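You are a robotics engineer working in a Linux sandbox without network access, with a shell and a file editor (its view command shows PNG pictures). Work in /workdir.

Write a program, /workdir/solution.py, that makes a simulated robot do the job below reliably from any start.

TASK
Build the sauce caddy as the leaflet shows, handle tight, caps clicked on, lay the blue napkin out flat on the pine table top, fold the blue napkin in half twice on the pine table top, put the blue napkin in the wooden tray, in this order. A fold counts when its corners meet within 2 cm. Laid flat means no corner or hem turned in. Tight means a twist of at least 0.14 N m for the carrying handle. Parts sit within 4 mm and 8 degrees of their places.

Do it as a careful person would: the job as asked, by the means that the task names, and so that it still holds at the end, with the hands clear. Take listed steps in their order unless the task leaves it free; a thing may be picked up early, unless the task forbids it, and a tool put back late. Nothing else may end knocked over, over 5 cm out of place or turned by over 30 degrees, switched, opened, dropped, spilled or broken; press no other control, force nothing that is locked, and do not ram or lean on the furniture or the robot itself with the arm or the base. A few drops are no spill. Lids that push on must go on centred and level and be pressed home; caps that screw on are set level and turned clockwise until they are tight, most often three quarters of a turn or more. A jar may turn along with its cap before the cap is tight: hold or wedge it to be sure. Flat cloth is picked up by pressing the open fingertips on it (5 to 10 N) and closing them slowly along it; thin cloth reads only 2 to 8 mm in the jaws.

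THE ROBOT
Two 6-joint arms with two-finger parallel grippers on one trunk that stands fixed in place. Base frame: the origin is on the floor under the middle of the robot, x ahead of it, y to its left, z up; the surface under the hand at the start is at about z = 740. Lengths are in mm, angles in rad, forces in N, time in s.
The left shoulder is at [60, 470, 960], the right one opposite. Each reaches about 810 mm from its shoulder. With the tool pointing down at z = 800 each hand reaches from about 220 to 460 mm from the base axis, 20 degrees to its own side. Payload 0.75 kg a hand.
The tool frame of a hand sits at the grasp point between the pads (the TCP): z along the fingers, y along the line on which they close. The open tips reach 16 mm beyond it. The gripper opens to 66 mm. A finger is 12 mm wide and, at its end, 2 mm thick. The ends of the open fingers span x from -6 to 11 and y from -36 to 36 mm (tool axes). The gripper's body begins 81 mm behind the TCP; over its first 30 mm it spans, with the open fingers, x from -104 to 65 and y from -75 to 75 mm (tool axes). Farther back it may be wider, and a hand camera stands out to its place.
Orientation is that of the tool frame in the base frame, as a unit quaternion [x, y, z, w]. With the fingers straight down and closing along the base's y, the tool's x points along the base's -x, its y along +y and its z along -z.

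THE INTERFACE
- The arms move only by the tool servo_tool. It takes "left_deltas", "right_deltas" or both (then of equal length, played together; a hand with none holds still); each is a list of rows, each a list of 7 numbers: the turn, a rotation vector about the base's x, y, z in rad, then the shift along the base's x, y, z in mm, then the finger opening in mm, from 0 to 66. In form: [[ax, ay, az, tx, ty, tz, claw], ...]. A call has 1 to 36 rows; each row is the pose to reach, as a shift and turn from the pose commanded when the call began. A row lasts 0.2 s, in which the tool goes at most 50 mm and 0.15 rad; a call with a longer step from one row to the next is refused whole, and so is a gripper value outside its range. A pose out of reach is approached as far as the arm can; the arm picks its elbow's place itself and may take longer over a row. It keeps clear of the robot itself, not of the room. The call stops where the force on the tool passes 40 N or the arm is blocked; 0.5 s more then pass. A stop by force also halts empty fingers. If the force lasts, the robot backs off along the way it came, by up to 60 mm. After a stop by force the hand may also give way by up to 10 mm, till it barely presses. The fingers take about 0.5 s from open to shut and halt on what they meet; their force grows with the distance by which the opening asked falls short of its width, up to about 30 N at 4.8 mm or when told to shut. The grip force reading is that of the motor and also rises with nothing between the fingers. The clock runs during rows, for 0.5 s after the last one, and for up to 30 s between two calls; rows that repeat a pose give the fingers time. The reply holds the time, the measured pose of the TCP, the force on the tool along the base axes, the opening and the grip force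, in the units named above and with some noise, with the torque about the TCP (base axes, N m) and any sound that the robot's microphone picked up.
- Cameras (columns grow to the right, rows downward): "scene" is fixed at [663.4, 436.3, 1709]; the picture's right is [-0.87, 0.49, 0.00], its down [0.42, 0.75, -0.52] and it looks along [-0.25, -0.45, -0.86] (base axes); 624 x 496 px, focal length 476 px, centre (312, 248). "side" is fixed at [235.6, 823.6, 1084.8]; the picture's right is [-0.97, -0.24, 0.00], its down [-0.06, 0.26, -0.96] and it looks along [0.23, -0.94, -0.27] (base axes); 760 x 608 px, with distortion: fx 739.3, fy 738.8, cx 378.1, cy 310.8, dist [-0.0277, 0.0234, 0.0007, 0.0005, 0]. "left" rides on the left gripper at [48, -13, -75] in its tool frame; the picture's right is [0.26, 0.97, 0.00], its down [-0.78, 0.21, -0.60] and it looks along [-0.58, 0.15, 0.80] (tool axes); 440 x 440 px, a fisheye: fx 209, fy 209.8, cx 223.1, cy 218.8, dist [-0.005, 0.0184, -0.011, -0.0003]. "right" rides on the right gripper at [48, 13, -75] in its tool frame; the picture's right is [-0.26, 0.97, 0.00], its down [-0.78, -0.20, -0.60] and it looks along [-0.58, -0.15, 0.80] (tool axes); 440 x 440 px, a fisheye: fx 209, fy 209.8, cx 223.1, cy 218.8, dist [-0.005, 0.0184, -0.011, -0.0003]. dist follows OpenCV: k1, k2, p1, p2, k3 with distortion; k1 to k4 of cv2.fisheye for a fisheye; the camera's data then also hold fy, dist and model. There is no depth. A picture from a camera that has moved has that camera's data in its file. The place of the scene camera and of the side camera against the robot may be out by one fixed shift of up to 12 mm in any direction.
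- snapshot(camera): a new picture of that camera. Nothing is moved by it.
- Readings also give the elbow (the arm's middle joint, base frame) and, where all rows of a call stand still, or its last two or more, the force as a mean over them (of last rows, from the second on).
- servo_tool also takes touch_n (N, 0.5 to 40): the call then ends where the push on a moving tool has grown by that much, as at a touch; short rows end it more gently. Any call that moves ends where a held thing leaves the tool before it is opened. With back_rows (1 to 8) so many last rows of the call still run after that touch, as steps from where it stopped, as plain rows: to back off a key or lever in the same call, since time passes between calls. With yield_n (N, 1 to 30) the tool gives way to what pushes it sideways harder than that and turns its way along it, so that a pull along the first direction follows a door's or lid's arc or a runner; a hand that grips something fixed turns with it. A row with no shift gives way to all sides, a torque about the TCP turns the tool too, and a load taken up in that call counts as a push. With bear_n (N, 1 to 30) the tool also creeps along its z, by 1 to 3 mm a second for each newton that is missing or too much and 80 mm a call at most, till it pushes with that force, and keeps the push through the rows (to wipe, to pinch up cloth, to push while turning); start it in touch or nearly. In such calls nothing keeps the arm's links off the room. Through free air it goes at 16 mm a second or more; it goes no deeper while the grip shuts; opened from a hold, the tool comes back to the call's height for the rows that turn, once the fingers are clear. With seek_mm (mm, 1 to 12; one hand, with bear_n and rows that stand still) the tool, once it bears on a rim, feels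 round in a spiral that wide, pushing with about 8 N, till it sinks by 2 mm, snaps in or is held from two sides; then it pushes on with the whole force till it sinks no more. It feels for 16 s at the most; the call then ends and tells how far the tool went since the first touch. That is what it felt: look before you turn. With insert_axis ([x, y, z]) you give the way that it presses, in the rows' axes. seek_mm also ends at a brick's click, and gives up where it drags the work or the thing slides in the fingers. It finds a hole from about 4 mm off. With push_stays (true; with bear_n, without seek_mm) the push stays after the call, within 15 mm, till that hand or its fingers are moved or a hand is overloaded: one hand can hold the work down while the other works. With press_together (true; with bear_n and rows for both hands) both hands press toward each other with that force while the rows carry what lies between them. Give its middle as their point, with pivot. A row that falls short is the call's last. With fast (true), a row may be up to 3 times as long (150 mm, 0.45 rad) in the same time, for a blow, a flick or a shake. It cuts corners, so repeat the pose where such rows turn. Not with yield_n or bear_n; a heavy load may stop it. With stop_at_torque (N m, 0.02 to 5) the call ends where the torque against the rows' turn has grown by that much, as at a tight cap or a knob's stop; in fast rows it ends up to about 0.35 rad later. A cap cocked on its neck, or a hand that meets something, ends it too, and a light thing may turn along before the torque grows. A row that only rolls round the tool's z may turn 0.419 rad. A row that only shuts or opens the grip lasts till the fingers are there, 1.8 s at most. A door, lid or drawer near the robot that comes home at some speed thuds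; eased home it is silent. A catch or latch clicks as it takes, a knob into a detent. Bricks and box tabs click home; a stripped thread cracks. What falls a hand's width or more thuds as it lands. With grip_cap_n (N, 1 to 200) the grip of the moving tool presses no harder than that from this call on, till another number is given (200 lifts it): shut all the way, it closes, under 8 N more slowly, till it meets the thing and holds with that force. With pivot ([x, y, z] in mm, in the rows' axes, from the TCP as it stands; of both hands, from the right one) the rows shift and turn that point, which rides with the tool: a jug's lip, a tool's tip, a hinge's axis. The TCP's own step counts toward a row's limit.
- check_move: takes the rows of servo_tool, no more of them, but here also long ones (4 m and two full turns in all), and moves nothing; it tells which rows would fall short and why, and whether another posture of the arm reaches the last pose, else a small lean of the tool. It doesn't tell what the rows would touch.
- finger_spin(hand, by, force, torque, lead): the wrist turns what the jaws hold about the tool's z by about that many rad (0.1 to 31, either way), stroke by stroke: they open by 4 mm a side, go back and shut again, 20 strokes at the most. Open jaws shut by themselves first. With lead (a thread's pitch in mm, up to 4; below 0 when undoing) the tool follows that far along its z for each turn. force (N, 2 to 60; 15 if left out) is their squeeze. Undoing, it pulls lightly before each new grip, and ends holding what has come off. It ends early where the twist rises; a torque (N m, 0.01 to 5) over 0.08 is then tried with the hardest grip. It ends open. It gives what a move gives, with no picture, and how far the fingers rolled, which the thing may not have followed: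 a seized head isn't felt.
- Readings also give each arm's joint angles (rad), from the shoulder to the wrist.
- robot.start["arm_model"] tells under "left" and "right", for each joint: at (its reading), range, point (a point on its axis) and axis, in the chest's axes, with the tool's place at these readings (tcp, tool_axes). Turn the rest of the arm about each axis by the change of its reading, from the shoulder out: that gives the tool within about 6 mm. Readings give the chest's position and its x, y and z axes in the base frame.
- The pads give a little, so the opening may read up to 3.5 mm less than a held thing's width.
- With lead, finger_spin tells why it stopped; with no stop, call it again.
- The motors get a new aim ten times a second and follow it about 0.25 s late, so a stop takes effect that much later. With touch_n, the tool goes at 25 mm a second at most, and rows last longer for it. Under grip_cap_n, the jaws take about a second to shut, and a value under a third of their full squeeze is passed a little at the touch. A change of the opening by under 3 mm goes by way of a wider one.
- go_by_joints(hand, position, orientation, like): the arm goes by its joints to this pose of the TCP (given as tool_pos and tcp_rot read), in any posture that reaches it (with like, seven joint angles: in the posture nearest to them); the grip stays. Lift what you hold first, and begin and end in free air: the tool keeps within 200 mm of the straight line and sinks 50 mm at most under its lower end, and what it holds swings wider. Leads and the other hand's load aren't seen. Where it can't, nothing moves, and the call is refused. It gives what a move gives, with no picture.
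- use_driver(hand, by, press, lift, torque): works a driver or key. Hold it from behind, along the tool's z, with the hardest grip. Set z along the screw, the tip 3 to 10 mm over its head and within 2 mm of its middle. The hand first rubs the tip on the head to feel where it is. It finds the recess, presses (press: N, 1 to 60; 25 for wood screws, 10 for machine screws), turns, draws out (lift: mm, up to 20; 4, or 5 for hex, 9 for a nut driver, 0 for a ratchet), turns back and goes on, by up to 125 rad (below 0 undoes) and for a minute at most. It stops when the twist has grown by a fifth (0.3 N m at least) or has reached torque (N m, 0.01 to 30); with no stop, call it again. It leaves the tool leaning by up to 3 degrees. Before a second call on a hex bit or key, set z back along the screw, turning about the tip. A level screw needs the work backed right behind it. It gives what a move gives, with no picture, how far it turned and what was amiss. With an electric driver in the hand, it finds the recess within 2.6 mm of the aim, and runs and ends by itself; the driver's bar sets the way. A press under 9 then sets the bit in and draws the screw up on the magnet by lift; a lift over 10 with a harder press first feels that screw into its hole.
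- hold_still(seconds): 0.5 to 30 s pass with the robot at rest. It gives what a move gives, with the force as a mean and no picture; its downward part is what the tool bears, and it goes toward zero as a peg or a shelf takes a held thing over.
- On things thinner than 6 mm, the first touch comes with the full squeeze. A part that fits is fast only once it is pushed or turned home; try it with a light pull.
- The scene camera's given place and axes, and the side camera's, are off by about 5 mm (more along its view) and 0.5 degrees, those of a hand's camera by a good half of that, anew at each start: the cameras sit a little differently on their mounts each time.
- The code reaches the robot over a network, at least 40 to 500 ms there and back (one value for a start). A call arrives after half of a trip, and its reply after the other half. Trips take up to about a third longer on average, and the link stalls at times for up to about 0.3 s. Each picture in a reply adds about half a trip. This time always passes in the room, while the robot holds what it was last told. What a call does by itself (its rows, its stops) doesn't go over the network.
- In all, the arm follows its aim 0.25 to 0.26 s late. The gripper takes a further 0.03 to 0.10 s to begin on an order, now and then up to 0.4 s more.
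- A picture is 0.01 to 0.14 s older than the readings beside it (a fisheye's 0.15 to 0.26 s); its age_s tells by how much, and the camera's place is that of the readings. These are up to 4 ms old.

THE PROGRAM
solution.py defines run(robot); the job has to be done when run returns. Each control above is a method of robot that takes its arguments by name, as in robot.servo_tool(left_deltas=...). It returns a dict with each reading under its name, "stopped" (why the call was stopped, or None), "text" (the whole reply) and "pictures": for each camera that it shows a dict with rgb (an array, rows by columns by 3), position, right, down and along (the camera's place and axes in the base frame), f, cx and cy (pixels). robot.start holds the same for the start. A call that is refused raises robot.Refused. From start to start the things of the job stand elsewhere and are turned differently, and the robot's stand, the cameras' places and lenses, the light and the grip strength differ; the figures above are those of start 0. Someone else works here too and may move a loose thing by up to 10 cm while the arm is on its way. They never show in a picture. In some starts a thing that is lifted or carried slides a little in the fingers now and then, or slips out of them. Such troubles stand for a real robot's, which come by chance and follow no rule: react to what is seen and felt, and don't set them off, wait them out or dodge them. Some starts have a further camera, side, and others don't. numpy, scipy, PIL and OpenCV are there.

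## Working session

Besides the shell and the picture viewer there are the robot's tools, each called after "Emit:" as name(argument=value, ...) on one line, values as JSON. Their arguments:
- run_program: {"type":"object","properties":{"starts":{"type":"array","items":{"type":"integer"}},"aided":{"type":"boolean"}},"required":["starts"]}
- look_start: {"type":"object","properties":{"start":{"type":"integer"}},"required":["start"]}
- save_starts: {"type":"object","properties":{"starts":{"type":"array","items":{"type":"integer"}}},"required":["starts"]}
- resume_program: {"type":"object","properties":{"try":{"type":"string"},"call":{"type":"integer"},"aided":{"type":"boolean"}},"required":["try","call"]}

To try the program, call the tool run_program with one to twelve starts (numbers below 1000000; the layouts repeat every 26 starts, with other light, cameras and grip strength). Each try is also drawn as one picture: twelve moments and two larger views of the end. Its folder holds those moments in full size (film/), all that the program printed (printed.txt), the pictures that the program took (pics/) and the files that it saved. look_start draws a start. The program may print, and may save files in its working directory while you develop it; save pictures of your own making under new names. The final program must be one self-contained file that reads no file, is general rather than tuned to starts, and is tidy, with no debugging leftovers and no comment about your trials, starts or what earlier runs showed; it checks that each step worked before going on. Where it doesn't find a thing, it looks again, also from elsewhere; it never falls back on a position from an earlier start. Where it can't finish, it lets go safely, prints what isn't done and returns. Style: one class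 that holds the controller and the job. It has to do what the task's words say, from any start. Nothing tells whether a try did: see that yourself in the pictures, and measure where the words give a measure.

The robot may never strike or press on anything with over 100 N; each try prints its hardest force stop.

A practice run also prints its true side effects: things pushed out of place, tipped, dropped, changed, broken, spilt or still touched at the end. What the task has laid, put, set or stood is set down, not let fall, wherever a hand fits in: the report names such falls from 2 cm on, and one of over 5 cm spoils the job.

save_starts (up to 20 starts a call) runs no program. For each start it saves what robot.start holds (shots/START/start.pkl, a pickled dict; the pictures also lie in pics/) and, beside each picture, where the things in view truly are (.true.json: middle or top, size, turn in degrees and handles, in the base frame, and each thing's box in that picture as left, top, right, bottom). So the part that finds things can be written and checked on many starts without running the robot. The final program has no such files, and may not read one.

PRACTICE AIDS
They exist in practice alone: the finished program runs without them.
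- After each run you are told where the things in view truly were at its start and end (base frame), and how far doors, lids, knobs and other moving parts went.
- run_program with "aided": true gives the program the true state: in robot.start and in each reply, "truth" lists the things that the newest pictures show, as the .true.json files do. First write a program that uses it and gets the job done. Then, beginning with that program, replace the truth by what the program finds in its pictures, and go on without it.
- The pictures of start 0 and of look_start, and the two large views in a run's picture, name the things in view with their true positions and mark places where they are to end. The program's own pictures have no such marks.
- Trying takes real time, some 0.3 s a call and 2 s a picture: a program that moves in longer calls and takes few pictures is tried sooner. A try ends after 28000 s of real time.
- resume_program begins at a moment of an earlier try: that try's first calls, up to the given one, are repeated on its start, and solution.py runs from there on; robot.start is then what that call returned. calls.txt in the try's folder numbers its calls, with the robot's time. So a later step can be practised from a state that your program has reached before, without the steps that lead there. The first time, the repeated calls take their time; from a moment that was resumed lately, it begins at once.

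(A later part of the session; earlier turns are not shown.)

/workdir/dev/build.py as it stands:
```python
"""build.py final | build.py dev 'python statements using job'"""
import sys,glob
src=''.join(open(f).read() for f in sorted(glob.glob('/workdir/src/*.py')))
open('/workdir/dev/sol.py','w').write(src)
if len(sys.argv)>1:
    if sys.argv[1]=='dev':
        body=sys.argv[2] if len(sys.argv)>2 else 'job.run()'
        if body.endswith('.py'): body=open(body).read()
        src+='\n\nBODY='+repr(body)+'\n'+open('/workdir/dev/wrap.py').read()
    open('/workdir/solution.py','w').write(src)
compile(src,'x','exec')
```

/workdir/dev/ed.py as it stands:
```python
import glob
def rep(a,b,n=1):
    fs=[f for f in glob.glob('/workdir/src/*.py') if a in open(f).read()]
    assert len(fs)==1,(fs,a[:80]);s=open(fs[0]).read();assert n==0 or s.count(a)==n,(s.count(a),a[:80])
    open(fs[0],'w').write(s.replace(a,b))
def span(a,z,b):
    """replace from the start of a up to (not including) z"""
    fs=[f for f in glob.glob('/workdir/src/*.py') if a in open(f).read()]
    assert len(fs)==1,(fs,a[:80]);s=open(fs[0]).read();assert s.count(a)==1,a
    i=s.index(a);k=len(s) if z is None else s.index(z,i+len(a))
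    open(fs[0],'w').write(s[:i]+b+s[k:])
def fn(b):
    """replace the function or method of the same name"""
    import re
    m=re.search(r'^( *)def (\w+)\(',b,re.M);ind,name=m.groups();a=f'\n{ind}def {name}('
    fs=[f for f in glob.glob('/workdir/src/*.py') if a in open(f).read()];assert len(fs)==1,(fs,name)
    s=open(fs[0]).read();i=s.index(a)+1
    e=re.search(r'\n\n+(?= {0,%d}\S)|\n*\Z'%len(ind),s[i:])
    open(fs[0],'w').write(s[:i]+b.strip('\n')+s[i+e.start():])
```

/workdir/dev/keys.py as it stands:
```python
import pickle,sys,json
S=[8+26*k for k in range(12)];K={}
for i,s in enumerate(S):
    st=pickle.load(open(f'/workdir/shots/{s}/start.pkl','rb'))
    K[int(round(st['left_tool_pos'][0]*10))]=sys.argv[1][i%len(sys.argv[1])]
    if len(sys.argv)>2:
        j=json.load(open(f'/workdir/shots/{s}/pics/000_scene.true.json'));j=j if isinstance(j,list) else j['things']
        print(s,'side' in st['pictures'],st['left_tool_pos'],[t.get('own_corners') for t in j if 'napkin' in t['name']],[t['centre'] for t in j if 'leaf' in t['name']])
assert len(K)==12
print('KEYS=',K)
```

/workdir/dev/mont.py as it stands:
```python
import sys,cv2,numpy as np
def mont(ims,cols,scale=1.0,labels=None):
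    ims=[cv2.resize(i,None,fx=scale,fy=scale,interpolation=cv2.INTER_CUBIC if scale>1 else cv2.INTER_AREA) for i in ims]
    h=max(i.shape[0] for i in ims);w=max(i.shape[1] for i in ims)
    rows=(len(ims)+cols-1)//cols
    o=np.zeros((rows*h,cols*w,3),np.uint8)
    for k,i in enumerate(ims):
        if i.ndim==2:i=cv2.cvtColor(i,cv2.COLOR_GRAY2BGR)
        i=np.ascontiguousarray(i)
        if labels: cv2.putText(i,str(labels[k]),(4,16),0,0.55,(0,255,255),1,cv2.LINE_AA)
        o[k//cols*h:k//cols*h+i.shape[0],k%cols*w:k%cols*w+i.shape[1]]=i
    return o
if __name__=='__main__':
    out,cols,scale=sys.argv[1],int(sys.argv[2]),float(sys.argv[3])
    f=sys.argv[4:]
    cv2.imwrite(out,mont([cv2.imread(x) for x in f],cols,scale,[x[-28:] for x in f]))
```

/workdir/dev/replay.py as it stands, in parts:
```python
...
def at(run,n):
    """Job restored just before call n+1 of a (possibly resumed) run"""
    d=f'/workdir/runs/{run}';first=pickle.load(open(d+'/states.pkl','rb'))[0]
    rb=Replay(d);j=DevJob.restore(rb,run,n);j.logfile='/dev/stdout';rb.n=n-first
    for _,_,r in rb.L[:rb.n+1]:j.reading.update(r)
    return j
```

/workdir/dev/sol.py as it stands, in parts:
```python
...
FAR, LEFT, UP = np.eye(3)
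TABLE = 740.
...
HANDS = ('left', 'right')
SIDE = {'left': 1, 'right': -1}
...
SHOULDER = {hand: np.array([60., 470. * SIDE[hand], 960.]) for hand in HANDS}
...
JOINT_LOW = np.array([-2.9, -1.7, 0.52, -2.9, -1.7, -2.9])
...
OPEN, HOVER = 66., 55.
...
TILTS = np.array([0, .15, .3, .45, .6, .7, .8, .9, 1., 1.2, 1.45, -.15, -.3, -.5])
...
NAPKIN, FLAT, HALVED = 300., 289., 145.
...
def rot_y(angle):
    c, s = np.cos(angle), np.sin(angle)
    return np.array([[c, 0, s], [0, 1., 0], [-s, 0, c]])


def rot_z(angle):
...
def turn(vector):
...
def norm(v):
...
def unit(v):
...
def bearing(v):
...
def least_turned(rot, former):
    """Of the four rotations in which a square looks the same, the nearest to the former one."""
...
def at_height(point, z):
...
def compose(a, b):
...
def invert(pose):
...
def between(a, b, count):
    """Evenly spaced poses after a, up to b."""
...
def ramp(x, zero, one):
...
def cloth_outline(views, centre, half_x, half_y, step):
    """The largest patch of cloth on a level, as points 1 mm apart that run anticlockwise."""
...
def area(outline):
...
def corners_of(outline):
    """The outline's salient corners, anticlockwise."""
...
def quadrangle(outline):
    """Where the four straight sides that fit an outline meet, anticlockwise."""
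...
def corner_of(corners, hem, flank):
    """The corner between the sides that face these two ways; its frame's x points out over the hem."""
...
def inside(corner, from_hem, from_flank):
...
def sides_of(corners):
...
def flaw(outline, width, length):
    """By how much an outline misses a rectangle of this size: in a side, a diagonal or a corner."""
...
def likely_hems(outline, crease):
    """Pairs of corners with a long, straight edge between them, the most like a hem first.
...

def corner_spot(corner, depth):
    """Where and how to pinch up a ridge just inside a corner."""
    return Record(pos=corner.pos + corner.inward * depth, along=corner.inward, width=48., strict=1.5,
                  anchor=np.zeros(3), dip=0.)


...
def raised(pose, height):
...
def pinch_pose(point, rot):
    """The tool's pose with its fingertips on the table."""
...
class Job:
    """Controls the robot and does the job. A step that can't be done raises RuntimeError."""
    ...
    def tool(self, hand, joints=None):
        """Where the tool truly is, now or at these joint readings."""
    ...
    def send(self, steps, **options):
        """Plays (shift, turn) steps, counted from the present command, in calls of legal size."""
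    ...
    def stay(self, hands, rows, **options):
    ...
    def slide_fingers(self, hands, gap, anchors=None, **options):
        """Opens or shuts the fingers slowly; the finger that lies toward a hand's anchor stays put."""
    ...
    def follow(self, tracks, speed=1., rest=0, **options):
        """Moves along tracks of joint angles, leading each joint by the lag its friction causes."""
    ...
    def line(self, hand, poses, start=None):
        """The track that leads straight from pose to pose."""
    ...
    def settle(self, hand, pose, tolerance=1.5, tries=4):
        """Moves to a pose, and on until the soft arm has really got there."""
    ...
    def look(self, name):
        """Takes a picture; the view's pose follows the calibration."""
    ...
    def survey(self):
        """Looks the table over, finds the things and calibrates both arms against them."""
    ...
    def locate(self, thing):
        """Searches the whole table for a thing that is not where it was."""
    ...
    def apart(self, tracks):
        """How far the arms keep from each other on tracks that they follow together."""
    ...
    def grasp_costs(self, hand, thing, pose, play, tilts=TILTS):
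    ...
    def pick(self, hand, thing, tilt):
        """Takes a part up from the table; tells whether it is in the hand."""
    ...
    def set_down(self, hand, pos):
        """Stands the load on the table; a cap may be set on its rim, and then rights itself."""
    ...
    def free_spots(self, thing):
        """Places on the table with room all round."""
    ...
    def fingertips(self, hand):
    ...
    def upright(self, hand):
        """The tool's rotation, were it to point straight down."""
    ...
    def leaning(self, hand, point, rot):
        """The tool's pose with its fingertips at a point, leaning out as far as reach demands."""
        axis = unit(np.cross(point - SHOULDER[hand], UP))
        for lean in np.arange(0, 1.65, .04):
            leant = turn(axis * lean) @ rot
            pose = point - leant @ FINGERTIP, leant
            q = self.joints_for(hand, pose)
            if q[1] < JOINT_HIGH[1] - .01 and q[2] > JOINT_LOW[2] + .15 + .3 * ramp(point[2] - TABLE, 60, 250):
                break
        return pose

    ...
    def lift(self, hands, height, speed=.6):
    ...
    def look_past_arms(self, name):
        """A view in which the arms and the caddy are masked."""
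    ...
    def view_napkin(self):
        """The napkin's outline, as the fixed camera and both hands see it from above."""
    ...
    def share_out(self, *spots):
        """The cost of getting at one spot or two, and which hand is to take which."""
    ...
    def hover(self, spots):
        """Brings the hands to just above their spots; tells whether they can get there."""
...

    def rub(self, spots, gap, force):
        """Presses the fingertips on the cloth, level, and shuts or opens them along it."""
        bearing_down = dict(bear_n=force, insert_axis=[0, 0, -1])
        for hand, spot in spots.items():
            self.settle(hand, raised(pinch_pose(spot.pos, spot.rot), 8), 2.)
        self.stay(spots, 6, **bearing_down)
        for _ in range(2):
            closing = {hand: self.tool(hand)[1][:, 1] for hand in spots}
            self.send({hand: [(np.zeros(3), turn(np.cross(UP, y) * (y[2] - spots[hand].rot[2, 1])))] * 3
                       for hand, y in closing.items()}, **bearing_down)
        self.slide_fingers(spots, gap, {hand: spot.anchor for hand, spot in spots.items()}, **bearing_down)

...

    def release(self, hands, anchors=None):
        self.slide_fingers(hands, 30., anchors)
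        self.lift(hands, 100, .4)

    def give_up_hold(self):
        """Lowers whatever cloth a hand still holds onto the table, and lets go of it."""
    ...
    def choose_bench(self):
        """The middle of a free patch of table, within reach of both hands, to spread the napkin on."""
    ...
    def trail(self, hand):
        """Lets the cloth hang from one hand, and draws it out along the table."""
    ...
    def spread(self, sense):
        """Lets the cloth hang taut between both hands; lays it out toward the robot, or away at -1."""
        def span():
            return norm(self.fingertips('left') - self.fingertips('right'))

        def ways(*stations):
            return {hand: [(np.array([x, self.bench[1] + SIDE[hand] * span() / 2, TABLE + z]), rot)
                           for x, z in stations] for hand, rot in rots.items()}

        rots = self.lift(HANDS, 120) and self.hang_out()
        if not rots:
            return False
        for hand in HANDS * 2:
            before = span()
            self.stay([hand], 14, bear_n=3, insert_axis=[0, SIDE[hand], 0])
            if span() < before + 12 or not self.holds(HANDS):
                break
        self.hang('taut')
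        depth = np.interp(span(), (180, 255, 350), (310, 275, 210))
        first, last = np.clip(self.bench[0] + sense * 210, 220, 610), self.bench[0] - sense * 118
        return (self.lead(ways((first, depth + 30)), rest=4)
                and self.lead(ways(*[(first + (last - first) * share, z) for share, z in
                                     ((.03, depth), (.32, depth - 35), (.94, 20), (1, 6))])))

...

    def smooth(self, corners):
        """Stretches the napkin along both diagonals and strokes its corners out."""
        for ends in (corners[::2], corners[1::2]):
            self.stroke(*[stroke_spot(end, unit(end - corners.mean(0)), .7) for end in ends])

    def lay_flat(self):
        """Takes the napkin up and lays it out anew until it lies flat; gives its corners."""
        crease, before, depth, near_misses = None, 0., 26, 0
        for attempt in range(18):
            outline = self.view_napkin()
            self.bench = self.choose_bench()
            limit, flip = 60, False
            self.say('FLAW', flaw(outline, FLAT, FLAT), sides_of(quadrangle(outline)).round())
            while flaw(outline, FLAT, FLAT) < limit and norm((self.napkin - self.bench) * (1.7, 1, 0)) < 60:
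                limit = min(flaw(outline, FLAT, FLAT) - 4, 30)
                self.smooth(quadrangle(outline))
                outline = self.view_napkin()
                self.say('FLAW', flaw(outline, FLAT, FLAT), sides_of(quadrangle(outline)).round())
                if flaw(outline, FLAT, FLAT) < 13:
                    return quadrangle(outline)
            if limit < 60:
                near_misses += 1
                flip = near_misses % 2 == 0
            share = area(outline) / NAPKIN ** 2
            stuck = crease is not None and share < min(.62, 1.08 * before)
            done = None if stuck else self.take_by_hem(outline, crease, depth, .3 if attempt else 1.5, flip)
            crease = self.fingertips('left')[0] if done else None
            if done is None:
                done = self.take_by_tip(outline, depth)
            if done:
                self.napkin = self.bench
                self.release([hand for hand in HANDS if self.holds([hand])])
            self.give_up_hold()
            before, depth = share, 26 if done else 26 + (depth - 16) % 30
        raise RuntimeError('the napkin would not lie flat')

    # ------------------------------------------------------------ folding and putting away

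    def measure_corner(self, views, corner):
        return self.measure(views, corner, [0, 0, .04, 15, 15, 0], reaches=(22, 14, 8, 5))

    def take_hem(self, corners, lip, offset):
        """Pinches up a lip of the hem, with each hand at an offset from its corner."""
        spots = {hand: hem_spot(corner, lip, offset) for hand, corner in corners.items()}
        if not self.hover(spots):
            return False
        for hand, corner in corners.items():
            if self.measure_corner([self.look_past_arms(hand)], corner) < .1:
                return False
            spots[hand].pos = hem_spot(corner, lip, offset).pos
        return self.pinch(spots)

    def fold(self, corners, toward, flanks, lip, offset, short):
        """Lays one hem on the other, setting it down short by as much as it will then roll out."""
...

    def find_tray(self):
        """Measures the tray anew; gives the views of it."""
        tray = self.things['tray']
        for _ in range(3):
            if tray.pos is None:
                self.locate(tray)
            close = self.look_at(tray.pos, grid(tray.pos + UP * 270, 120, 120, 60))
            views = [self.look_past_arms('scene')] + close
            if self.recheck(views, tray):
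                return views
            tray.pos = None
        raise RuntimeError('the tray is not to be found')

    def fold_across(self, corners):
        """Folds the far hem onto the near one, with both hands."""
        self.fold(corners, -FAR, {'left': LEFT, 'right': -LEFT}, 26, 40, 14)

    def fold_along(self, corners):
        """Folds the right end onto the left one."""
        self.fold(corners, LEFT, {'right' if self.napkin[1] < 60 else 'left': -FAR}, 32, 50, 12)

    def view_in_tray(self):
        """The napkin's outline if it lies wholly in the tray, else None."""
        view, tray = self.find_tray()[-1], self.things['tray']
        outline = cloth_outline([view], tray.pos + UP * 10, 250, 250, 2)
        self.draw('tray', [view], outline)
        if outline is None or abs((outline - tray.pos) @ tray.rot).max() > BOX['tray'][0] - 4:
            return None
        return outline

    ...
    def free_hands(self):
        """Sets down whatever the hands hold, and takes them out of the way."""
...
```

View /workdir/v/a.png

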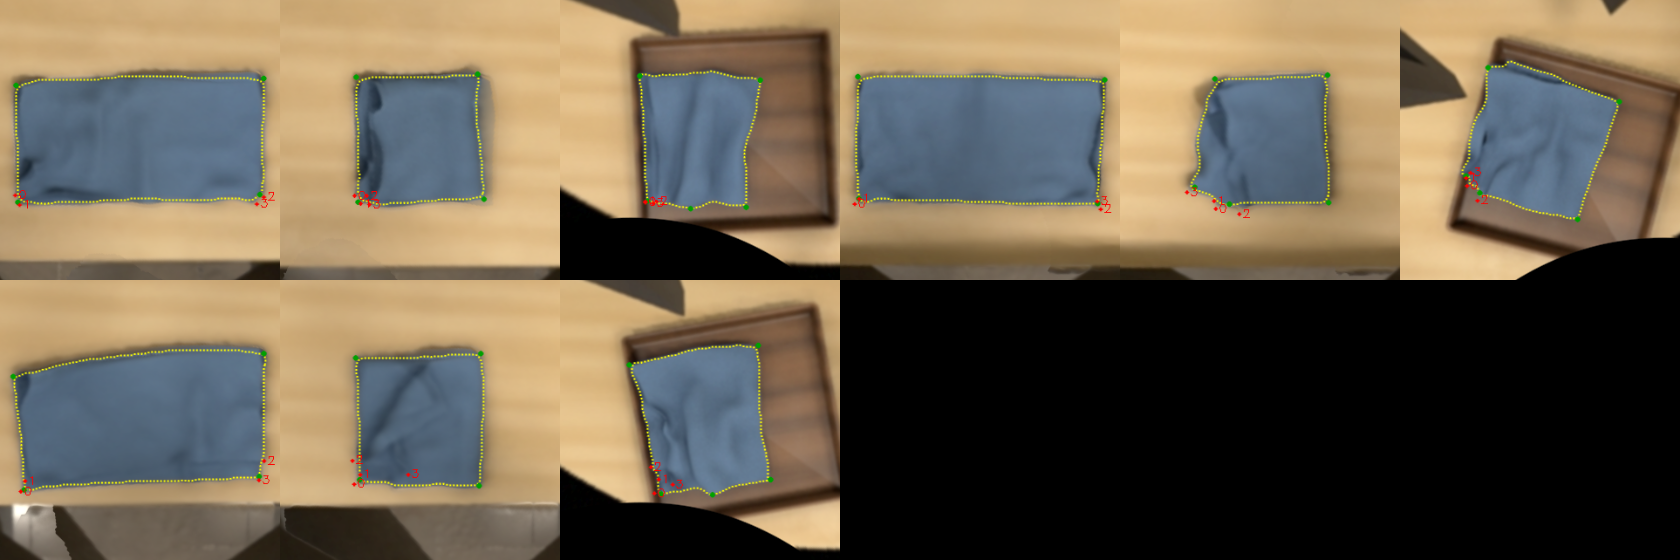

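```bash
cd /workdir/dev; cat > e1.py <<'E'
from ed import *
span('def corner_spot(',None,'''def nip_spot(tip, inward, across, depth, width):
    """Where and how to pin the cloth with one finger and sweep its tip up against it with the other."""
    return Record(tip=tip, inward=inward, pos=tip + inward * depth, along=np.cross(UP, across), width=width,
                  strict=4, anchor=across, dip=P['dip']())


def corner_spot(corner, other=None):
    """The nip for a corner, at best nearly square to the hem that leads to another."""
    across = corner.inward
    if other is not None:
        normal = unit(np.cross(UP, other.pos - corner.pos))
        across = unit(across + normal * (normal @ across) * 1.4)
    return nip_spot(corner.pos, corner.inward, across, P['depth'], 30.)


def press_spot(pos):
    """Where to set the shut fingers on the cloth."""
    return Record(pos=pos, along=FAR, width=1., strict=0, anchor=np.zeros(3), dip=0.)


def stroke_spot(edge, outward, pull=0.):
    """Where and how to pin the cloth with one finger and stroke it out to its edge with the other."""
    return Record(pos=edge - outward * (66 + 28 * pull), along=np.cross(UP, outward), width=1., strict=9,
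                  anchor=-outward * (1 + pull), dip=-.08)


P = dict(dip=lambda: .03, depth=12., tilt=.5, wipe=0, short=0., d1=14., w1=30., d2=19., w2=38., lip=20., z=8.)


''')
rep("q[2] > JOINT_LOW[2] + .15 + .3 * ramp(point[2] - TABLE, 60, 250):","q[2] > JOINT_LOW[2] + .15 + spare * ramp(q[4], .3, .8):")
rep("        axis = unit(np.cross(point - SHOULDER[hand], UP))\n","        axis, spare = unit(np.cross(point - SHOULDER[hand], UP)), .3 * ramp(point[2] - TABLE, 130, 250)\n")
fn('''
    def lead(self, ways, speed=.6, rest=1, **options):
        """Leads fingertips along ways of (point, rotation); tells whether all got there with cloth."""
        tracks = {}
        for hand, way in ways.items():
            start = (self.fingertips(hand), self.tool(hand)[1])
            tracks[hand] = self.line(hand, [self.leaning(hand, *pose) for a, b in zip([start, *way], way)
                                            for pose in between(a, b, 3)])
        if self.apart(tracks) > 0:
            self.follow(tracks, speed, rest, **options)
        return self.holds(ways) and all(norm(self.fingertips(hand) - way[-1][0]) < 35
                                        for hand, way in ways.items())
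''')
span('    def rub(self','    def release(self','''    def aim(self, spots):
        """Corrects the spots by what each hand sees from just above; tells whether the cloth is there."""
        for hand, spot in spots.items():
            middle = at_height(spot.tip + spot.inward * 15, TABLE + 3)
            outline = cloth_outline([self.look_past_arms(hand)], middle, 36, 36, 1)
            if outline is None:
                return False
            depths = outline @ spot.inward
            cap = outline[depths < depths.min() + 14].mean(0)
            shift = at_height(cap - spot.inward * (cap @ spot.inward - depths.min() + 1) - spot.tip, 0)
            self.say('AIM', hand, shift.round(1), round(shift @ spot.inward, 1), 'dip', spot.dip)
            if norm(shift) > 30:
                return False
            spot.pos = spot.pos + shift
        return True

    def touch_down(self, spots, force):
        for hand, spot in spots.items():
            self.settle(hand, raised(pinch_pose(spot.pos, spot.rot), 8), 2.)
        self.stay(spots, 6, bear_n=force, insert_axis=[0, 0, -1])

    def rub(self, spots, gap, force):
        """Presses the fingertips on the cloth, level, and shuts or opens them along it."""
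        bearing_down = dict(bear_n=force, insert_axis=[0, 0, -1])
        self.touch_down(spots, force)
        for _ in range(2):
            closing = {hand: self.tool(hand)[1][:, 1] for hand in spots}
            self.send({hand: [(np.zeros(3), turn(np.cross(UP, y) * (y[2] - spots[hand].rot[2, 1])))] * 3
                       for hand, y in closing.items()}, **bearing_down)
        self.slide_fingers(spots, gap, {hand: spot.anchor for hand, spot in spots.items()}, **bearing_down)

    def pinch(self, spots):
        """Pinches the cloth up from just above; tells whether all the hands hold it."""
        self.rub(spots, 0., 5)
        return self.lift(spots, 15, .3)

    def take(self, spots):
        return self.hover(spots) and self.aim(spots) and self.pinch(spots)

    def stroke(self, *spots):
        _, spots = self.share_out(*spots)
        if self.hover(spots):
            self.rub(spots, OPEN, 4)
            self.hang('stroked')
        self.lift(spots, 80)

''')
span("        depth = np.interp(span(), (180","    def smooth(self",'''        depth = np.interp(span(), (180, 255, 380), (310, 280, 210))
        first, last = np.clip(self.bench[0] + sense * 230, 200, 640), self.bench[0] - sense * 132
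        return (self.lead(ways((first, depth + 25)), rest=4)
                and self.lead(ways(*[(first + (last - first) * share, z)
                                     for share, z in ((.06, depth), (.86, 20), (1, 6))])))

    def take_by_hem(self, outline, crease, least):
        """Spreads the cloth by the ends of what looks most like a hem; tells whether that was done."""
        for pair in likely_hems(outline, crease)[:4]:
            cost, spots = self.share_out(*[corner_spot(*ends) for ends in permutations(pair.ends)])
            self.say('PAIR', round(pair.score, 2), [c.pos[:2].round().tolist() for c in pair.ends], cost)
            if pair.score > least and cost < 16:
                chord = spots['left'].pos - spots['right'].pos
                beyond = (outline.mean(0) - spots['right'].pos) @ np.cross(chord, UP) > 0
                return self.take(spots) and self.spread(1 if beyond else -1)
        return None

    def take_by_tip(self, outline):
        """Trails the cloth by a corner that sticks far out."""
        for corner in sorted(corners_of(outline), key=lambda c: 30 * c.angle - norm(c.pos - outline.mean(0))):
            cost, spots = self.share_out(corner_spot(corner))
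            if cost < 8:
                return self.take(spots) and self.trail(*spots)
        raise RuntimeError('no hand can get at the napkin')

''')
span("    def smooth(self","    # ------------------------------------------------------------ folding",'''    def lay_flat(self):
        """Takes the napkin up and lays it out anew until it lies flat; gives its corners."""
        crease, before = None, 0.
        for attempt in range(18):
            outline = self.view_napkin()
            self.bench = self.choose_bench()
            self.say('FLAW', flaw(outline, FLAT, FLAT), sides_of(quadrangle(outline)).round())
            if flaw(outline, FLAT, FLAT) < 13 and norm((self.napkin - self.bench) * (1.7, 1, 0)) < 60:
                return quadrangle(outline)
            share = area(outline) / NAPKIN ** 2
            stuck = crease is not None and share < min(.5, 1.05 * before)
            done = None if stuck else self.take_by_hem(outline, crease, .3 if attempt else 1.5)
            crease = self.fingertips('left')[0] if done else None
            if done is None:
                done = self.take_by_tip(outline)
            if done:
                self.napkin = self.bench
                self.release([hand for hand in HANDS if self.holds([hand])])
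            self.give_up_hold()
            before = share
        raise RuntimeError('the napkin would not lie flat')

''')
span("    def take_hem(self","    def find_tray(self",'''    def fold(self, corners, depth, width):
        """Lays the far corners on the near ones."""
        def ways(*stations):
            return {hand: [(start + (inside(targets[hand], *holds[hand]) - start) * share + UP * z,
                            rot_y(-P['tilt'] * share ** 2) @ rots[hand]) for share, z in stations]
                    for hand, start in starts.items()}

        spots, targets = {}, {hand: corner_of(corners, -FAR, LEFT * SIDE[hand]) for hand in HANDS}
        for hand in HANDS:
            corner = corner_of(corners, FAR, LEFT * SIDE[hand])
            spots[hand] = nip_spot(corner.pos, unit(inside(corner, 1, 1) - inside(corner, 0, 0)),
                                   -corner.rot[:, 0], depth, width)
            spots[hand].strict = 9
        if not self.take(spots):
            return False
        self.hang('held')
        starts = {hand: at_height(self.fingertips(hand), TABLE) for hand in HANDS}
        holds = {hand: abs(starts[hand] - spot.pos + spot.inward * depth)[:2] + (P['short'], 0)
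                 for hand, spot in spots.items()}
        self.say('HOLDS', holds)
        rots = {hand: self.tool(hand)[1] for hand in HANDS}
        if not self.lead(ways((.2, 50), (.4, 88), (.55, 100), (.7, 90)), .4, rest=2):
            return False
        views = [self.look_past_arms(name) for name in ('scene', *HANDS)]
        for target in targets.values():
            self.measure_corner(views, target)
        if not (self.lead(ways((.87, 58), (.98, 28), (1, P['z'] + 4)), .35) and self.lead(ways((1, P['z'])), .3)):
            return False
        self.hang('down')
        outward = {hand: target.rot[:, 0] for hand, target in targets.items()}
        if P['wipe']:
            self.slide_fingers(HANDS, 16., {hand: -outward[hand] for hand in HANDS})
            self.lead({hand: [(self.fingertips(hand) + outward[hand] * P['wipe'], self.tool(hand)[1])]
                       for hand in HANDS}, .2)
            self.lift(HANDS, 100, .4)
        else:
            self.release(HANDS, {hand: -outward[hand] for hand in HANDS})
        self.hang('off')
        self.napkin = corners.mean(0) - FAR * NAPKIN / 4
        return True

    def swivel(self, corners):
        """Slides the napkin round by a quarter turn under the fingertips."""
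        spots = {hand: press_spot(inside(corner_of(corners, -FAR * SIDE[hand], LEFT * SIDE[hand]), 25, 25))
                 for hand in HANDS}
        if not self.hover(spots):
            return
        self.touch_down(spots, 3)
        start = (corners.mean(0), corner_of(corners, FAR, LEFT).rot)
        way = between(start, (at_height(self.bench, start[0][2]), rot_z(np.pi / 2)), 4)
        self.lead({hand: [compose(pose, compose(invert(start), (self.fingertips(hand), self.upright(hand))))
                          for pose in way] for hand in HANDS}, .4, bear_n=3, insert_axis=[0, 0, -1])
        self.hang('swivelled')
        self.lift(HANDS, 80)
        self.napkin = self.bench

    def draw_into_tray(self, corners):
        """Takes the folded napkin by its back and draws it, low, over the tray's rim."""
        hand, tray, back = 'right', self.things['tray'], corner_of(corners, FAR, LEFT)
        self.find_tray()
        spots = {hand: nip_spot(inside(back, 0, HALVED / 2), -back.rot[:, 0], -back.rot[:, 0], P['lip'] / 2 - 2, P['lip'] + 16)}
        if not (self.hover(spots) and self.pinch(spots)):
            return False
        self.hang('held')
        start, rot = at_height(self.fingertips(hand), TABLE), back.rot.T @ self.upright(hand)
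        entry = least_turned(tray.rot, rot_z(bearing(tray.pos - start)))
        rim = tray.pos - entry[:, 0] * 70
        curve = CubicHermiteSpline((0, 1), (start, rim), norm(rim - start) * np.array([back.rot, entry]) @ FAR)
        way = [(curve(t) + UP * 45, rot_z(bearing(curve(t, 1))) @ rot) for t in np.linspace(0, 1, 9)[1:]]
        if not self.lead({hand: way}, .4):
            return False
        self.hang('rim')
        way = [(tray.pos + entry @ (x, 0, z), entry @ rot) for x, z in ((0, 45), (55, 30), (65, 14))]
        if not self.lead({hand: way}, .3):
            return False
        self.release([hand], {hand: -entry[:, 0]})
        self.hang('laid')
        self.napkin = tray.pos
        return True

''')
span("    def fold_across(self","    def view_in_tray",'''    def fold_across(self, corners):
        return self.fold(corners, P['d1'], P['w1'])

    def fold_along(self, corners):
        if np.ptp(corners[:, 1]) > np.ptp(corners[:, 0]):
            self.swivel(corners)
            corners = quadrangle(self.view_napkin())
        return self.fold(corners, P['d2'], P['w2'])

''')
E
python3 e1.py; cat > t.py <<'E'
#resume 053_start268 145
c=quadrangle(job.view_napkin())
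for step in (job.fold_across,job.fold_along):
    for _ in range(2):
        r=step(c);job.give_up_hold();c=quadrangle(job.view_napkin())
        if r:break
job.draw_into_tray(c);job.give_up_hold();job.view_in_tray()
E
sed -i 's/$/ swivel take/' traced.txt; python3 build.py dev t.py; sed -n 140,150p ../runs/053_start268/calls.txt; grep NAP ../runs/053_start268/log.txt | cut -c1-20
```

```text
140 276.5 s servo_tool
141 278.9 s servo_tool
142 286.0 s servo_tool
143 286.1 s snapshot
144 286.3 s snapshot
145 286.5 s snapshot
146 292.5 s servo_tool
147 294.3 s servo_tool
148 294.4 s snapshot
149 294.6 s snapshot
150 296.4 s servo_tool
49 t97 NAP view [[45
70 t138 NAP view [[3
74 t142 NAP view [[3
102 t197 NAP view [[
121 t229 NAP view [[
145 t286 NAP view [[
169 t345 NAP view [[
193 t402 NAP view [[
218 t457 NAP view [[
242 t506 NAP view [[
```

Emit:
resume_program(try="053_start268", call=145, aided=true)

```text
start 268: the program ran to its end; ended at 510 s after 139 calls; force stops 0; side effects: none; picture: runs/054_start268/film.png
truly, at the start (base frame, mm): sauce caddy middle [387.0, 189.0, 760.0], turned 14.0 degrees; red squeeze bottle middle [521.0, 262.0, 787.0], turned -5.0 degrees; yellow squeeze bottle middle [565.0, 385.0, 787.0], turned -21.0 degrees; green squeeze bottle middle [473.0, 333.0, 787.0], turned -176.0 degrees; salt shaker middle [587.0, -340.0, 778.0], turned 22.0 degrees; carrying handle middle [523.0, -261.0, 811.0], turned -173.0 degrees; red nozzle cap middle [544.0, 456.0, 756.0], turned 23.0 degrees; yellow nozzle cap middle [427.0, 426.0, 756.0], turned -20.0 degrees; green nozzle cap middle [573.0, -16.0, 756.0], turned -116.0 degrees; blue napkin middle [447.0, -52.0, 761.0], its own corners [[450.0, -18.0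, 741.0], [419.0, -131.0, 742.0], [411.0, -1.0, 741.0], [507.0, 41.0, 740.0]], 19% lying open; pine table top top [590.0, 0.0, 740.0], turned 90.0 degrees; tray top [377.0, -354.0, 745.0], turned -91.0 degrees; wooden tray middle [377.0, -354.0, 751.0], turned -91.0 degrees
truly, at the end (base frame, mm): sauce caddy middle [387.0, 189.0, 760.0], turned 14.0 degrees; red squeeze bottle middle [521.0, 262.0, 787.0], turned -5.0 degrees; yellow squeeze bottle middle [565.0, 385.0, 787.0], turned -21.0 degrees; green squeeze bottle middle [473.0, 333.0, 787.0], turned -176.0 degrees; salt shaker middle [587.0, -340.0, 778.0], turned 22.0 degrees; carrying handle middle [593.0, -304.0, 754.0], turned -123.0 degrees; red nozzle cap middle [544.0, 456.0, 756.0], turned 23.0 degrees; yellow nozzle cap middle [427.0, 426.0, 756.0], turned -20.0 degrees; green nozzle cap middle [556.0, -627.0, 756.0], turned -99.0 degrees; blue napkin middle [368.0, -352.0, 752.0], its own corners [[297.0, -246.0, 765.0], [318.0, -249.0, 764.0], [298.0, -349.0, 748.0], [312.0, -336.0, 745.0]], 33% lying open; pine table top top [590.0, 0.0, 740.0], turned 90.0 degrees; tray top [377.0, -354.0, 745.0], turned -91.0 degrees; wooden tray middle [377.0, -354.0, 751.0], turned -91.0 degrees
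```

```bash
cd /workdir/dev; cat > fl <<'E'
#!/bin/bash
# fl run start : fold log
grep -E "STEP|FLAW|HANG|NAP|AIM|HOLDS|<|= pinch|Trace|Error|measure corner|VAR" /workdir/runs/$(printf %03d $1)_start$2/log.txt | sed -E 's/ tips.*//; s/ t[0-9]+ +/ /; s/, /,/g; s/ axis.*share/ sh/' | cut -c1-${W:-190}
E
chmod +x fl; ./fl 54 268; cat bc.py
```

```text
149 NAP view [[553,-227,743],[267,-213,741],[271,71,745],[559,64,748]] open 97 749.0 []
152 AIM left [-1.8 -2.8  0. ] 3.2 dip 0.03
153 AIM right [ 1.8 -2.8  0. ] -3.3 dip 0.03
160 = pinch False gaps 1.4 0.0
168 NAP view [[555,-227,741],[266,-212,741],[276,75,745],[549,49,757]] open 97 757.0 []
171 AIM left [-8.9 -7.6  0. ] 11.7 dip 0.03
172 AIM right [ 0.2 -2.5  0. ] -2.0 dip 0.03
179 = pinch True gaps 1.5 1.8
180 HANG held [[529,-226,760],[269,-212,741],[278,74,745],[525,46,766]] []
180 HOLDS {'left': array([24.17, 8.62]),'right': array([23.42, 8.32])}
184 measure corner [272.6  81.6 742. ] d [-5.9  2.6 -0. ] sh 0.90 
184 measure corner [ 271.6 -212.4  742. ] d [ 6.3 -3.   0. ] sh 0.64 
185 < servo_tool {}  ['left hand out of reach,approached as far as the arm can: row 7 (row 7: joint 6 at its end (1 is at the shoulder); short by 12.0 mm and 0.035 rad)']
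186 < servo_tool {}  ['left hand out of reach,approached as far as the arm can: row 2 (row 2: joint 6 at its end (1 is at the shoulder); short by 18.0 mm and 0.017 rad)']
193 NAP view [[258,-202,743],[272,-211,741],[269,75,745],[279,77,742]] open 52 758.0 [('10',17),('32',11)]
201 HANG swivelled [[559,-159,743],[569,-145,741],[277,-146,743],[270,-137,741]] [('10',17),('32',12)]
206 NAP view [[558,-159,744],[568,-145,741],[277,-144,744],[272,-135,741]] open 52 758.0 [('10',17),('32',11)]
209 AIM left [  9. -11.   0.] 0.7 dip 0.03
210 AIM right [-2.3 -2.6  0. ] -0.4 dip 0.03
218 = pinch True gaps 1.8 1.8
219 HANG held [[533,-153,767],[554,-135,741],[289,-140,744],[285,-131,741]] [('10',38),('32',10)]
219 HOLDS {'left': array([32.91,13.95]),'right': array([27.42,17.96])}
220 < servo_tool {}  ['left hand out of reach,approached as far as the arm can: row 13 (row 13: joint 6 at its end (1 is at the shoulder); short by 9.0 mm and 0.035 rad)']
223 measure corner [290.3  15.3 742. ] d [12.6 10.3  0. ] sh 0.70 
223 measure corner [ 282.8 -139.4  742. ] d [12.3 -0.5 -0. ] sh 0.73 
224 < servo_tool {}  ['left hand out of reach,approached as far as the arm can: row 2 (row 2: joint 6 at its end (1 is at the shoulder); short by 8.0 mm and 0.017 rad)']
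225 < servo_tool {}  ['left hand out of reach,approached as far as the arm can: row 3 (row 3: joint 6 at its end (1 is at the shoulder); short by 11.0 mm and 0.017 rad)']
232 NAP view [[425,-131,755],[427,-33,745],[289,-140,744],[285,-131,741]] open 28 786.0 [('32',10)]
235 AIM left [1.3 2.5 0. ] -2.7 dip 0.03
236 AIM right [-9.3  4.5  0. ] 9.8 dip 0.03
245 = pinch True gaps 2.2 3.2
246 HANG held [[405,-136,769],[418,-33,762],[282,-134,744],[278,-124,741]] [('32',11)]
246 HOLDS {'left': array([30.5 ,14.38]),'right': array([31.63,16.08])}
250 measure corner [297.6  12.5 742. ] d [ 5.5  5.4 -0. ] sh 0.52 
250 measure corner [ 275.3 -136.5  742. ] d [-7.9  0.3 -0. ] sh 0.55 
251 < servo_tool {}  ["left hand out of reach,approached as far as the arm can: row 5 (row 5: the arm can't take that pose from this posture; short by 7.0 mm and 0.035 rad)","right hand out 
252 < servo_tool {}  ['right hand out of reach,approached as far as the arm can: row 3 (row 3: joint 6 at its end (1 is at the shoulder); short by 9.0 mm and 0.017 rad)']
259 NAP view [[232,-130,735],[254,-51,773],[274,-134,741],[271,-125,741]] open 23 785.0 [('20',43),('30',40),('32',9)]
271 < servo_tool {'bear_n': 5} STOP ['stopped in row 9 (right hand): the held thing left the tool']
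273 = pinch True gaps 66.0 2.3
274 HANG held [[246,-139,741],[254,-53,761],[292,-138,741],[288,-129,741]] [('20',46),('30',43),('32',10)]
277 HANG rim [[299,-179,741],[385,-174,745],[304,-225,744],[314,-220,741]] [('20',46),('30',44),('32',12)]
281 HANG laid [[297,-246,765],[318,-249,764],[298,-349,748],[312,-336,745]] [('10',21),('32',19)]
284 NAP tray [[297,-246,765],[318,-249,764],[298,-349,748],[312,-336,745]] open 33 777.0 [('10',21),('32',19)]
"""bc.py run start size cols files...: crops round the blue, montage; files are globs in pics/ or top*"""
import cv2,numpy as np,sys,glob
d=f'/workdir/runs/{int(sys.argv[1]):03d}_start{sys.argv[2]}/';S=int(sys.argv[3]);C=int(sys.argv[4])
def crop(f):
    im=cv2.imread(f)
    if 'top_' in f:return cv2.resize(im,(S,S),interpolation=cv2.INTER_AREA)
    g=cv2.GaussianBlur(im,(0,0),1).astype(float);b=((g[...,0]+3)/(g[...,2]+3)>1.35).astype(np.uint8)
    n,l,st,_=cv2.connectedComponentsWithStats(b)
    if n<2:return cv2.resize(im,(S,S))
    x,y,w,h,_=st[1+st[1:,4].argmax()]
    s=max(w,h)+40;c=cv2.getRectSubPix(im,(int(s),int(s)),(float(x+w/2),float(y+h/2)))
    c=cv2.resize((255*(c/255)**.7).astype(np.uint8),(S,S),interpolation=cv2.INTER_CUBIC)
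    cv2.putText(c,f.split('/')[-1][:-4],(3,14),0,.5,(0,0,0));return c
fs=[f for g in sys.argv[5:] for f in sorted(glob.glob(d+('' if g.startswith('top') else 'pics/')+g+'.png'))]
L=[crop(f) for f in fs];L+=[L[0]*0]*(-len(L)%C)
cv2.imwrite('/workdir/v/a.png',np.vstack([np.hstack(L[i:i+C]) for i in range(0,len(L),C)]))
```

```bash
cd /workdir/dev; python3 - <<'E'
from replay import *
for n in (179,181,185,218,220,224,245,251):
    j=at('054_start268',n)
    print(n,*[(h[0],j.fingertips(h).round(),np.array(j.reading[h+'_joint angles']),'hd %.2f'%(bearing(j.tool(h)[1][:,1])-np.pi/2),j.tool(h)[1][:,2]) for h in HANDS],sep='\n   ')
E
python3 bc.py 54 268 240 7 'top*' '*side'
```

```text
179
   ('l', array([527.,  51., 751.]), array([ 0.55,  1.06,  0.  ,  0.99,  0.78,  0.92, -1.48]), 'hd -1.59', array([-0.04, -0.64, -0.77]))
   ('r', array([ 530., -216.,  754.]), array([ 0.69,  1.13,  0.  ,  0.77, -0.49,  1.53, -1.08]), 'hd -4.49', array([ 0.06, -0.48, -0.88]))
181
   ('l', array([376.,  62., 841.]), array([ 0.78,  0.42,  0.  ,  1.9 ,  1.09,  0.41, -1.86]), 'hd -1.60', array([ 0.15, -0.64, -0.75]))
   ('r', array([ 366., -203.,  841.]), array([ 1.01,  0.51,  0.  ,  1.68, -0.61,  1.28, -0.53]), 'hd -4.47', array([ 0.29, -0.47, -0.83]))
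185
   ('l', array([320.,  71., 794.]), array([ 0.93,  0.43,  0.  ,  2.15,  2.24,  0.25, -3.02]), 'hd -1.60', array([ 0.25, -0.64, -0.73]))
   ('r', array([ 314., -207.,  784.]), array([ 1.18,  0.57,  0.  ,  1.9 , -0.76,  1.13, -0.11]), 'hd -4.46', array([ 0.43, -0.48, -0.77]))
218
   ('l', array([550., -33., 751.]), array([ 0.72,  1.1 ,  0.  ,  1.01,  0.99,  0.37, -1.23]), 'hd -1.10', array([ 0.34, -0.69, -0.63]))
   ('r', array([ 537., -132.,  757.]), array([ 0.54,  0.96,  0.  ,  1.03,  0.26,  1.04, -1.15]), 'hd 1.52', array([-0.02,  0.31, -0.95]))
220
   ('l', array([403., -25., 844.]), array([ 0.96,  0.58,  0.  ,  1.76,  2.8 ,  0.19, -3.06]), 'hd -1.12', array([ 0.44, -0.71, -0.56]))
   ('r', array([ 385., -124.,  842.]), array([ 0.79,  0.35,  0.  ,  1.85,  0.1 ,  0.61, -0.9 ]), 'hd 1.52', array([ 0.18,  0.31, -0.93]))
224
   ('l', array([400., -25., 843.]), array([ 0.96,  0.58,  0.  ,  1.77,  2.81,  0.2 , -3.06]), 'hd -1.13', array([ 0.43, -0.71, -0.55]))
   ('r', array([ 381., -124.,  838.]), array([ 0.81,  0.35,  0.  ,  1.89,  0.08,  0.56, -0.88]), 'hd 1.52', array([ 0.2 ,  0.31, -0.93]))
245
   ('l', array([421.,  -9., 755.]), array([ 0.77,  0.87,  0.  ,  1.36,  0.92,  0.63, -1.51]), 'hd -1.57', array([-0.01, -0.64, -0.77]))
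   ('r', array([ 410., -119.,  759.]), array([ 0.64,  0.63,  0.  ,  1.75,  0.69,  0.62, -1.55]), 'hd -4.71', array([-0.02,  0.48, -0.88]))
251
   ('l', array([334., -10., 798.]), array([ 1.02,  0.57,  0.  ,  1.86,  1.94,  0.13, -2.63]), 'hd -1.58', array([ 0.27, -0.65, -0.71]))
   ('r', array([ 321., -123.,  799.]), array([ 0.92,  0.31,  0.  ,  2.25,  1.46,  0.07, -2.29]), 'hd -4.70', array([ 0.3 ,  0.48, -0.82]))
```

View /workdir/v/a.png

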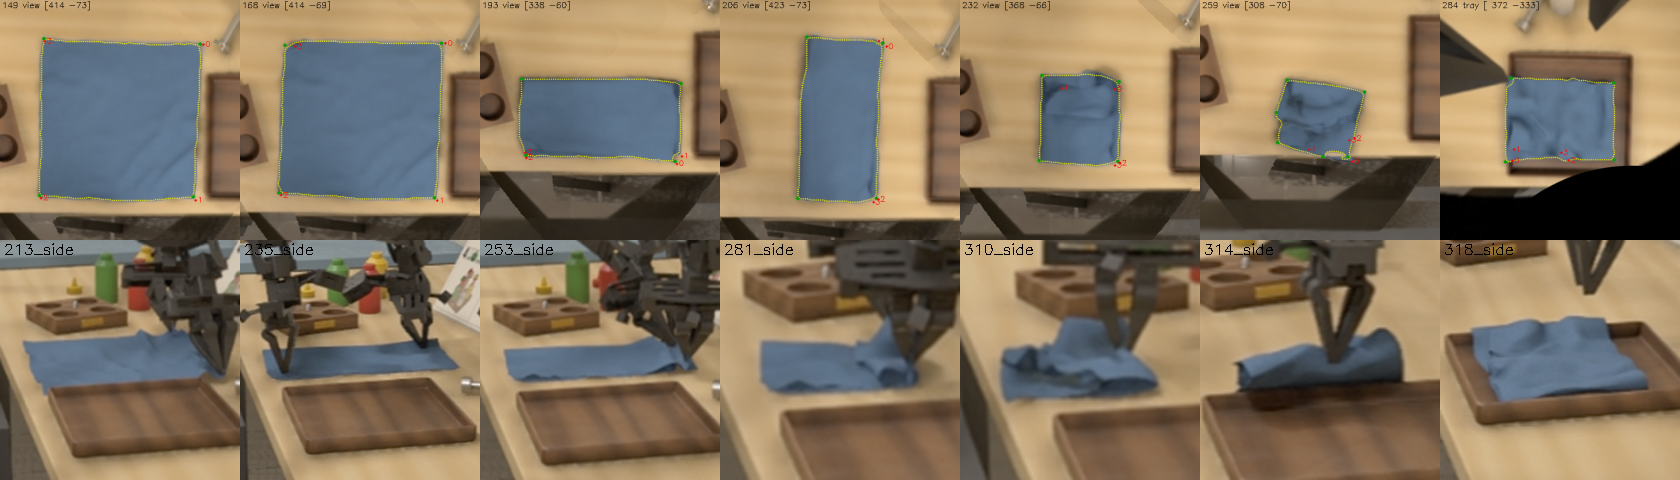

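```bash
cd /workdir/dev; cat > x2.py <<'E'
rng=np.random.default_rng(int(abs(job.reading['left_tool_pos'][0]*10+job.reading['right_tool_pos'][1]*1000)))
key=KEYS.get(int(round(job.reading['left_tool_pos'][0]*10)),'A')
def clear(job,t,to):
    for _ in range(3):
        c=job.grasp_costs('right',t,(t.pos,t.rot),22)
        if job.pick('right',t,TILTS[c.argmin()]):
            s=job.free_spots(t);job.set_down('right',s[norm(s-to).argmin()]);break
        if t.pos is None:job.locate(t)
def prep(job):
    job.survey();job.say('VAR',key)
    job.attempt(clear,job,job.things['handle'],(430,-620,TABLE))
    job.attempt(clear,job,min((t for t in job.things.values() if t.kind=='cap'),key=lambda t:abs(t.pos[1])),(560,-620,TABLE))
    job.things['caddy'].pos=job.things['caddy'].pos+(0,70,0);job.heap=np.zeros((0,3));job.free_hands();job.say('BUILT')
    job.choose_bench=lambda:np.array([420.,-62,TABLE]);job.bench=job.choose_bench()
def slide(hands,gap,anchors=None,**o):
    if gap==0 and o:
        for g in (15.,0.):
            for h in hands:job.look(h)
            Job.slide_fingers(job,hands,g,anchors,**o)
        for h in hands:job.look(h)
    else:Job.slide_fingers(job,hands,gap,anchors,**o)
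def cycle(job,tray):
    c=job.lay_flat()
    for step in (job.fold_across,job.fold_along):
        for _ in range(3):
            job.say('STEP',step.__name__);r=step(c);job.give_up_hold();c=quadrangle(job.view_napkin())
            if r:break
    if tray:
        job.say('STEP tray');job.draw_into_tray(c);job.give_up_hold();job.view_in_tray()
class Stop(BaseException):pass
def limit(T):
    view=job.view_napkin
    def v():
        o=view()
        if job.reading['t']>T:raise KeyError('time')
        return o
    job.view_napkin=v
E
(python3 keys.py AB; cat x2.py; cat <<'E'
P.update(dip=lambda:float(rng.choice([0,.03,.07])),tilt=0.,wipe=25 if key=='B' else 0,lip=34.)
job.slide_fingers=slide;limit(800)
prep(job);cycle(job,False)
if job.reading['t']>520:
    c=quadrangle(job.view_napkin());job.say('STEP tray');job.draw_into_tray(c);job.give_up_hold();job.view_in_tray()
else:cycle(job,True)
E
) > t.py; python3 build.py dev t.py; cat world.py | head -60
```

```text
from replay import *
LO=np.array([-3.05,-1.81,.3,-3.05,-1.83,-3.05]);HI=np.array([3.05,1.2217,3.1,3.05,2.19,3.05])
class Mock:
    Refused=Exception
    def __init__(s,j):s.j=j;s.n=0;s.bad=[];s.minroom=99;s.where=''
    def servo_tool(s,**k):
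        j=s.j;s.n+=1;r={'text':'','stopped':None};Q={}
        for h in HANDS:
            if h+'_deltas' not in k:continue
            p0,R0=j.read_pose(h);q=j.joints(h);Q[h]=[]
            for row in np.array(k[h+'_deltas']):
                p,R=p0+row[3:6],turn(row[:3])@R0;q=inverse(h,p,R,q[3]);Q[h].append(q)
                b=np.flatnonzero((q<LO)|(q>HI))
                if len(b):s.bad.append((h,b.tolist(),p.round().tolist()))
            r|={h+'_tool_pos':p,h+'_tcp_rot':Rotation.from_matrix(R).as_quat(),h+'_joint angles':np.insert(q,2,0),h+'_finger_gap':max(row[6],2)}
        j.reading.update(r)
        for h in Q:
            c=j.clearance(h,Q[h],j.gap(h))
            if c.min()<s.minroom:s.minroom=c.min();s.where=(h,forward(h,Q[h][c.argmin()])[0].round().tolist())
        if len(Q)==2 and j.apart(Q)<5:s.bad.append(('apart',round(j.apart(Q))))
        return r
def world(s,run='050'):
    j=at(f'{run}_start{s}',27);j.logfile='/dev/null';j.robot=Mock(j);j.bench=j.choose_bench();return j
def built(s):
    j=world(s);j.heap=np.zeros((0,3));c=j.things['caddy'];c.pos=np.array([380,j.bench[1]+420,TABLE])
    for t in j.things.values():t.fitted=t.base is not None
    j.follow_up();j.hang=lambda *a:0;j.look_past_arms=lambda n:None;j.measure_corner=lambda *a:1;j.find_tray=lambda:0
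    for h in HANDS:j.park(h)
    j.robot.minroom=99
    return j
def rep(j,*tag):
    m=j.robot
    if m.bad or m.minroom<3 or tag[-1] is False or tag[-1] is None:print('  ',*tag,len(m.bad),m.bad[:1],round(m.minroom),m.where)
    m.bad=[];m.minroom=99
```

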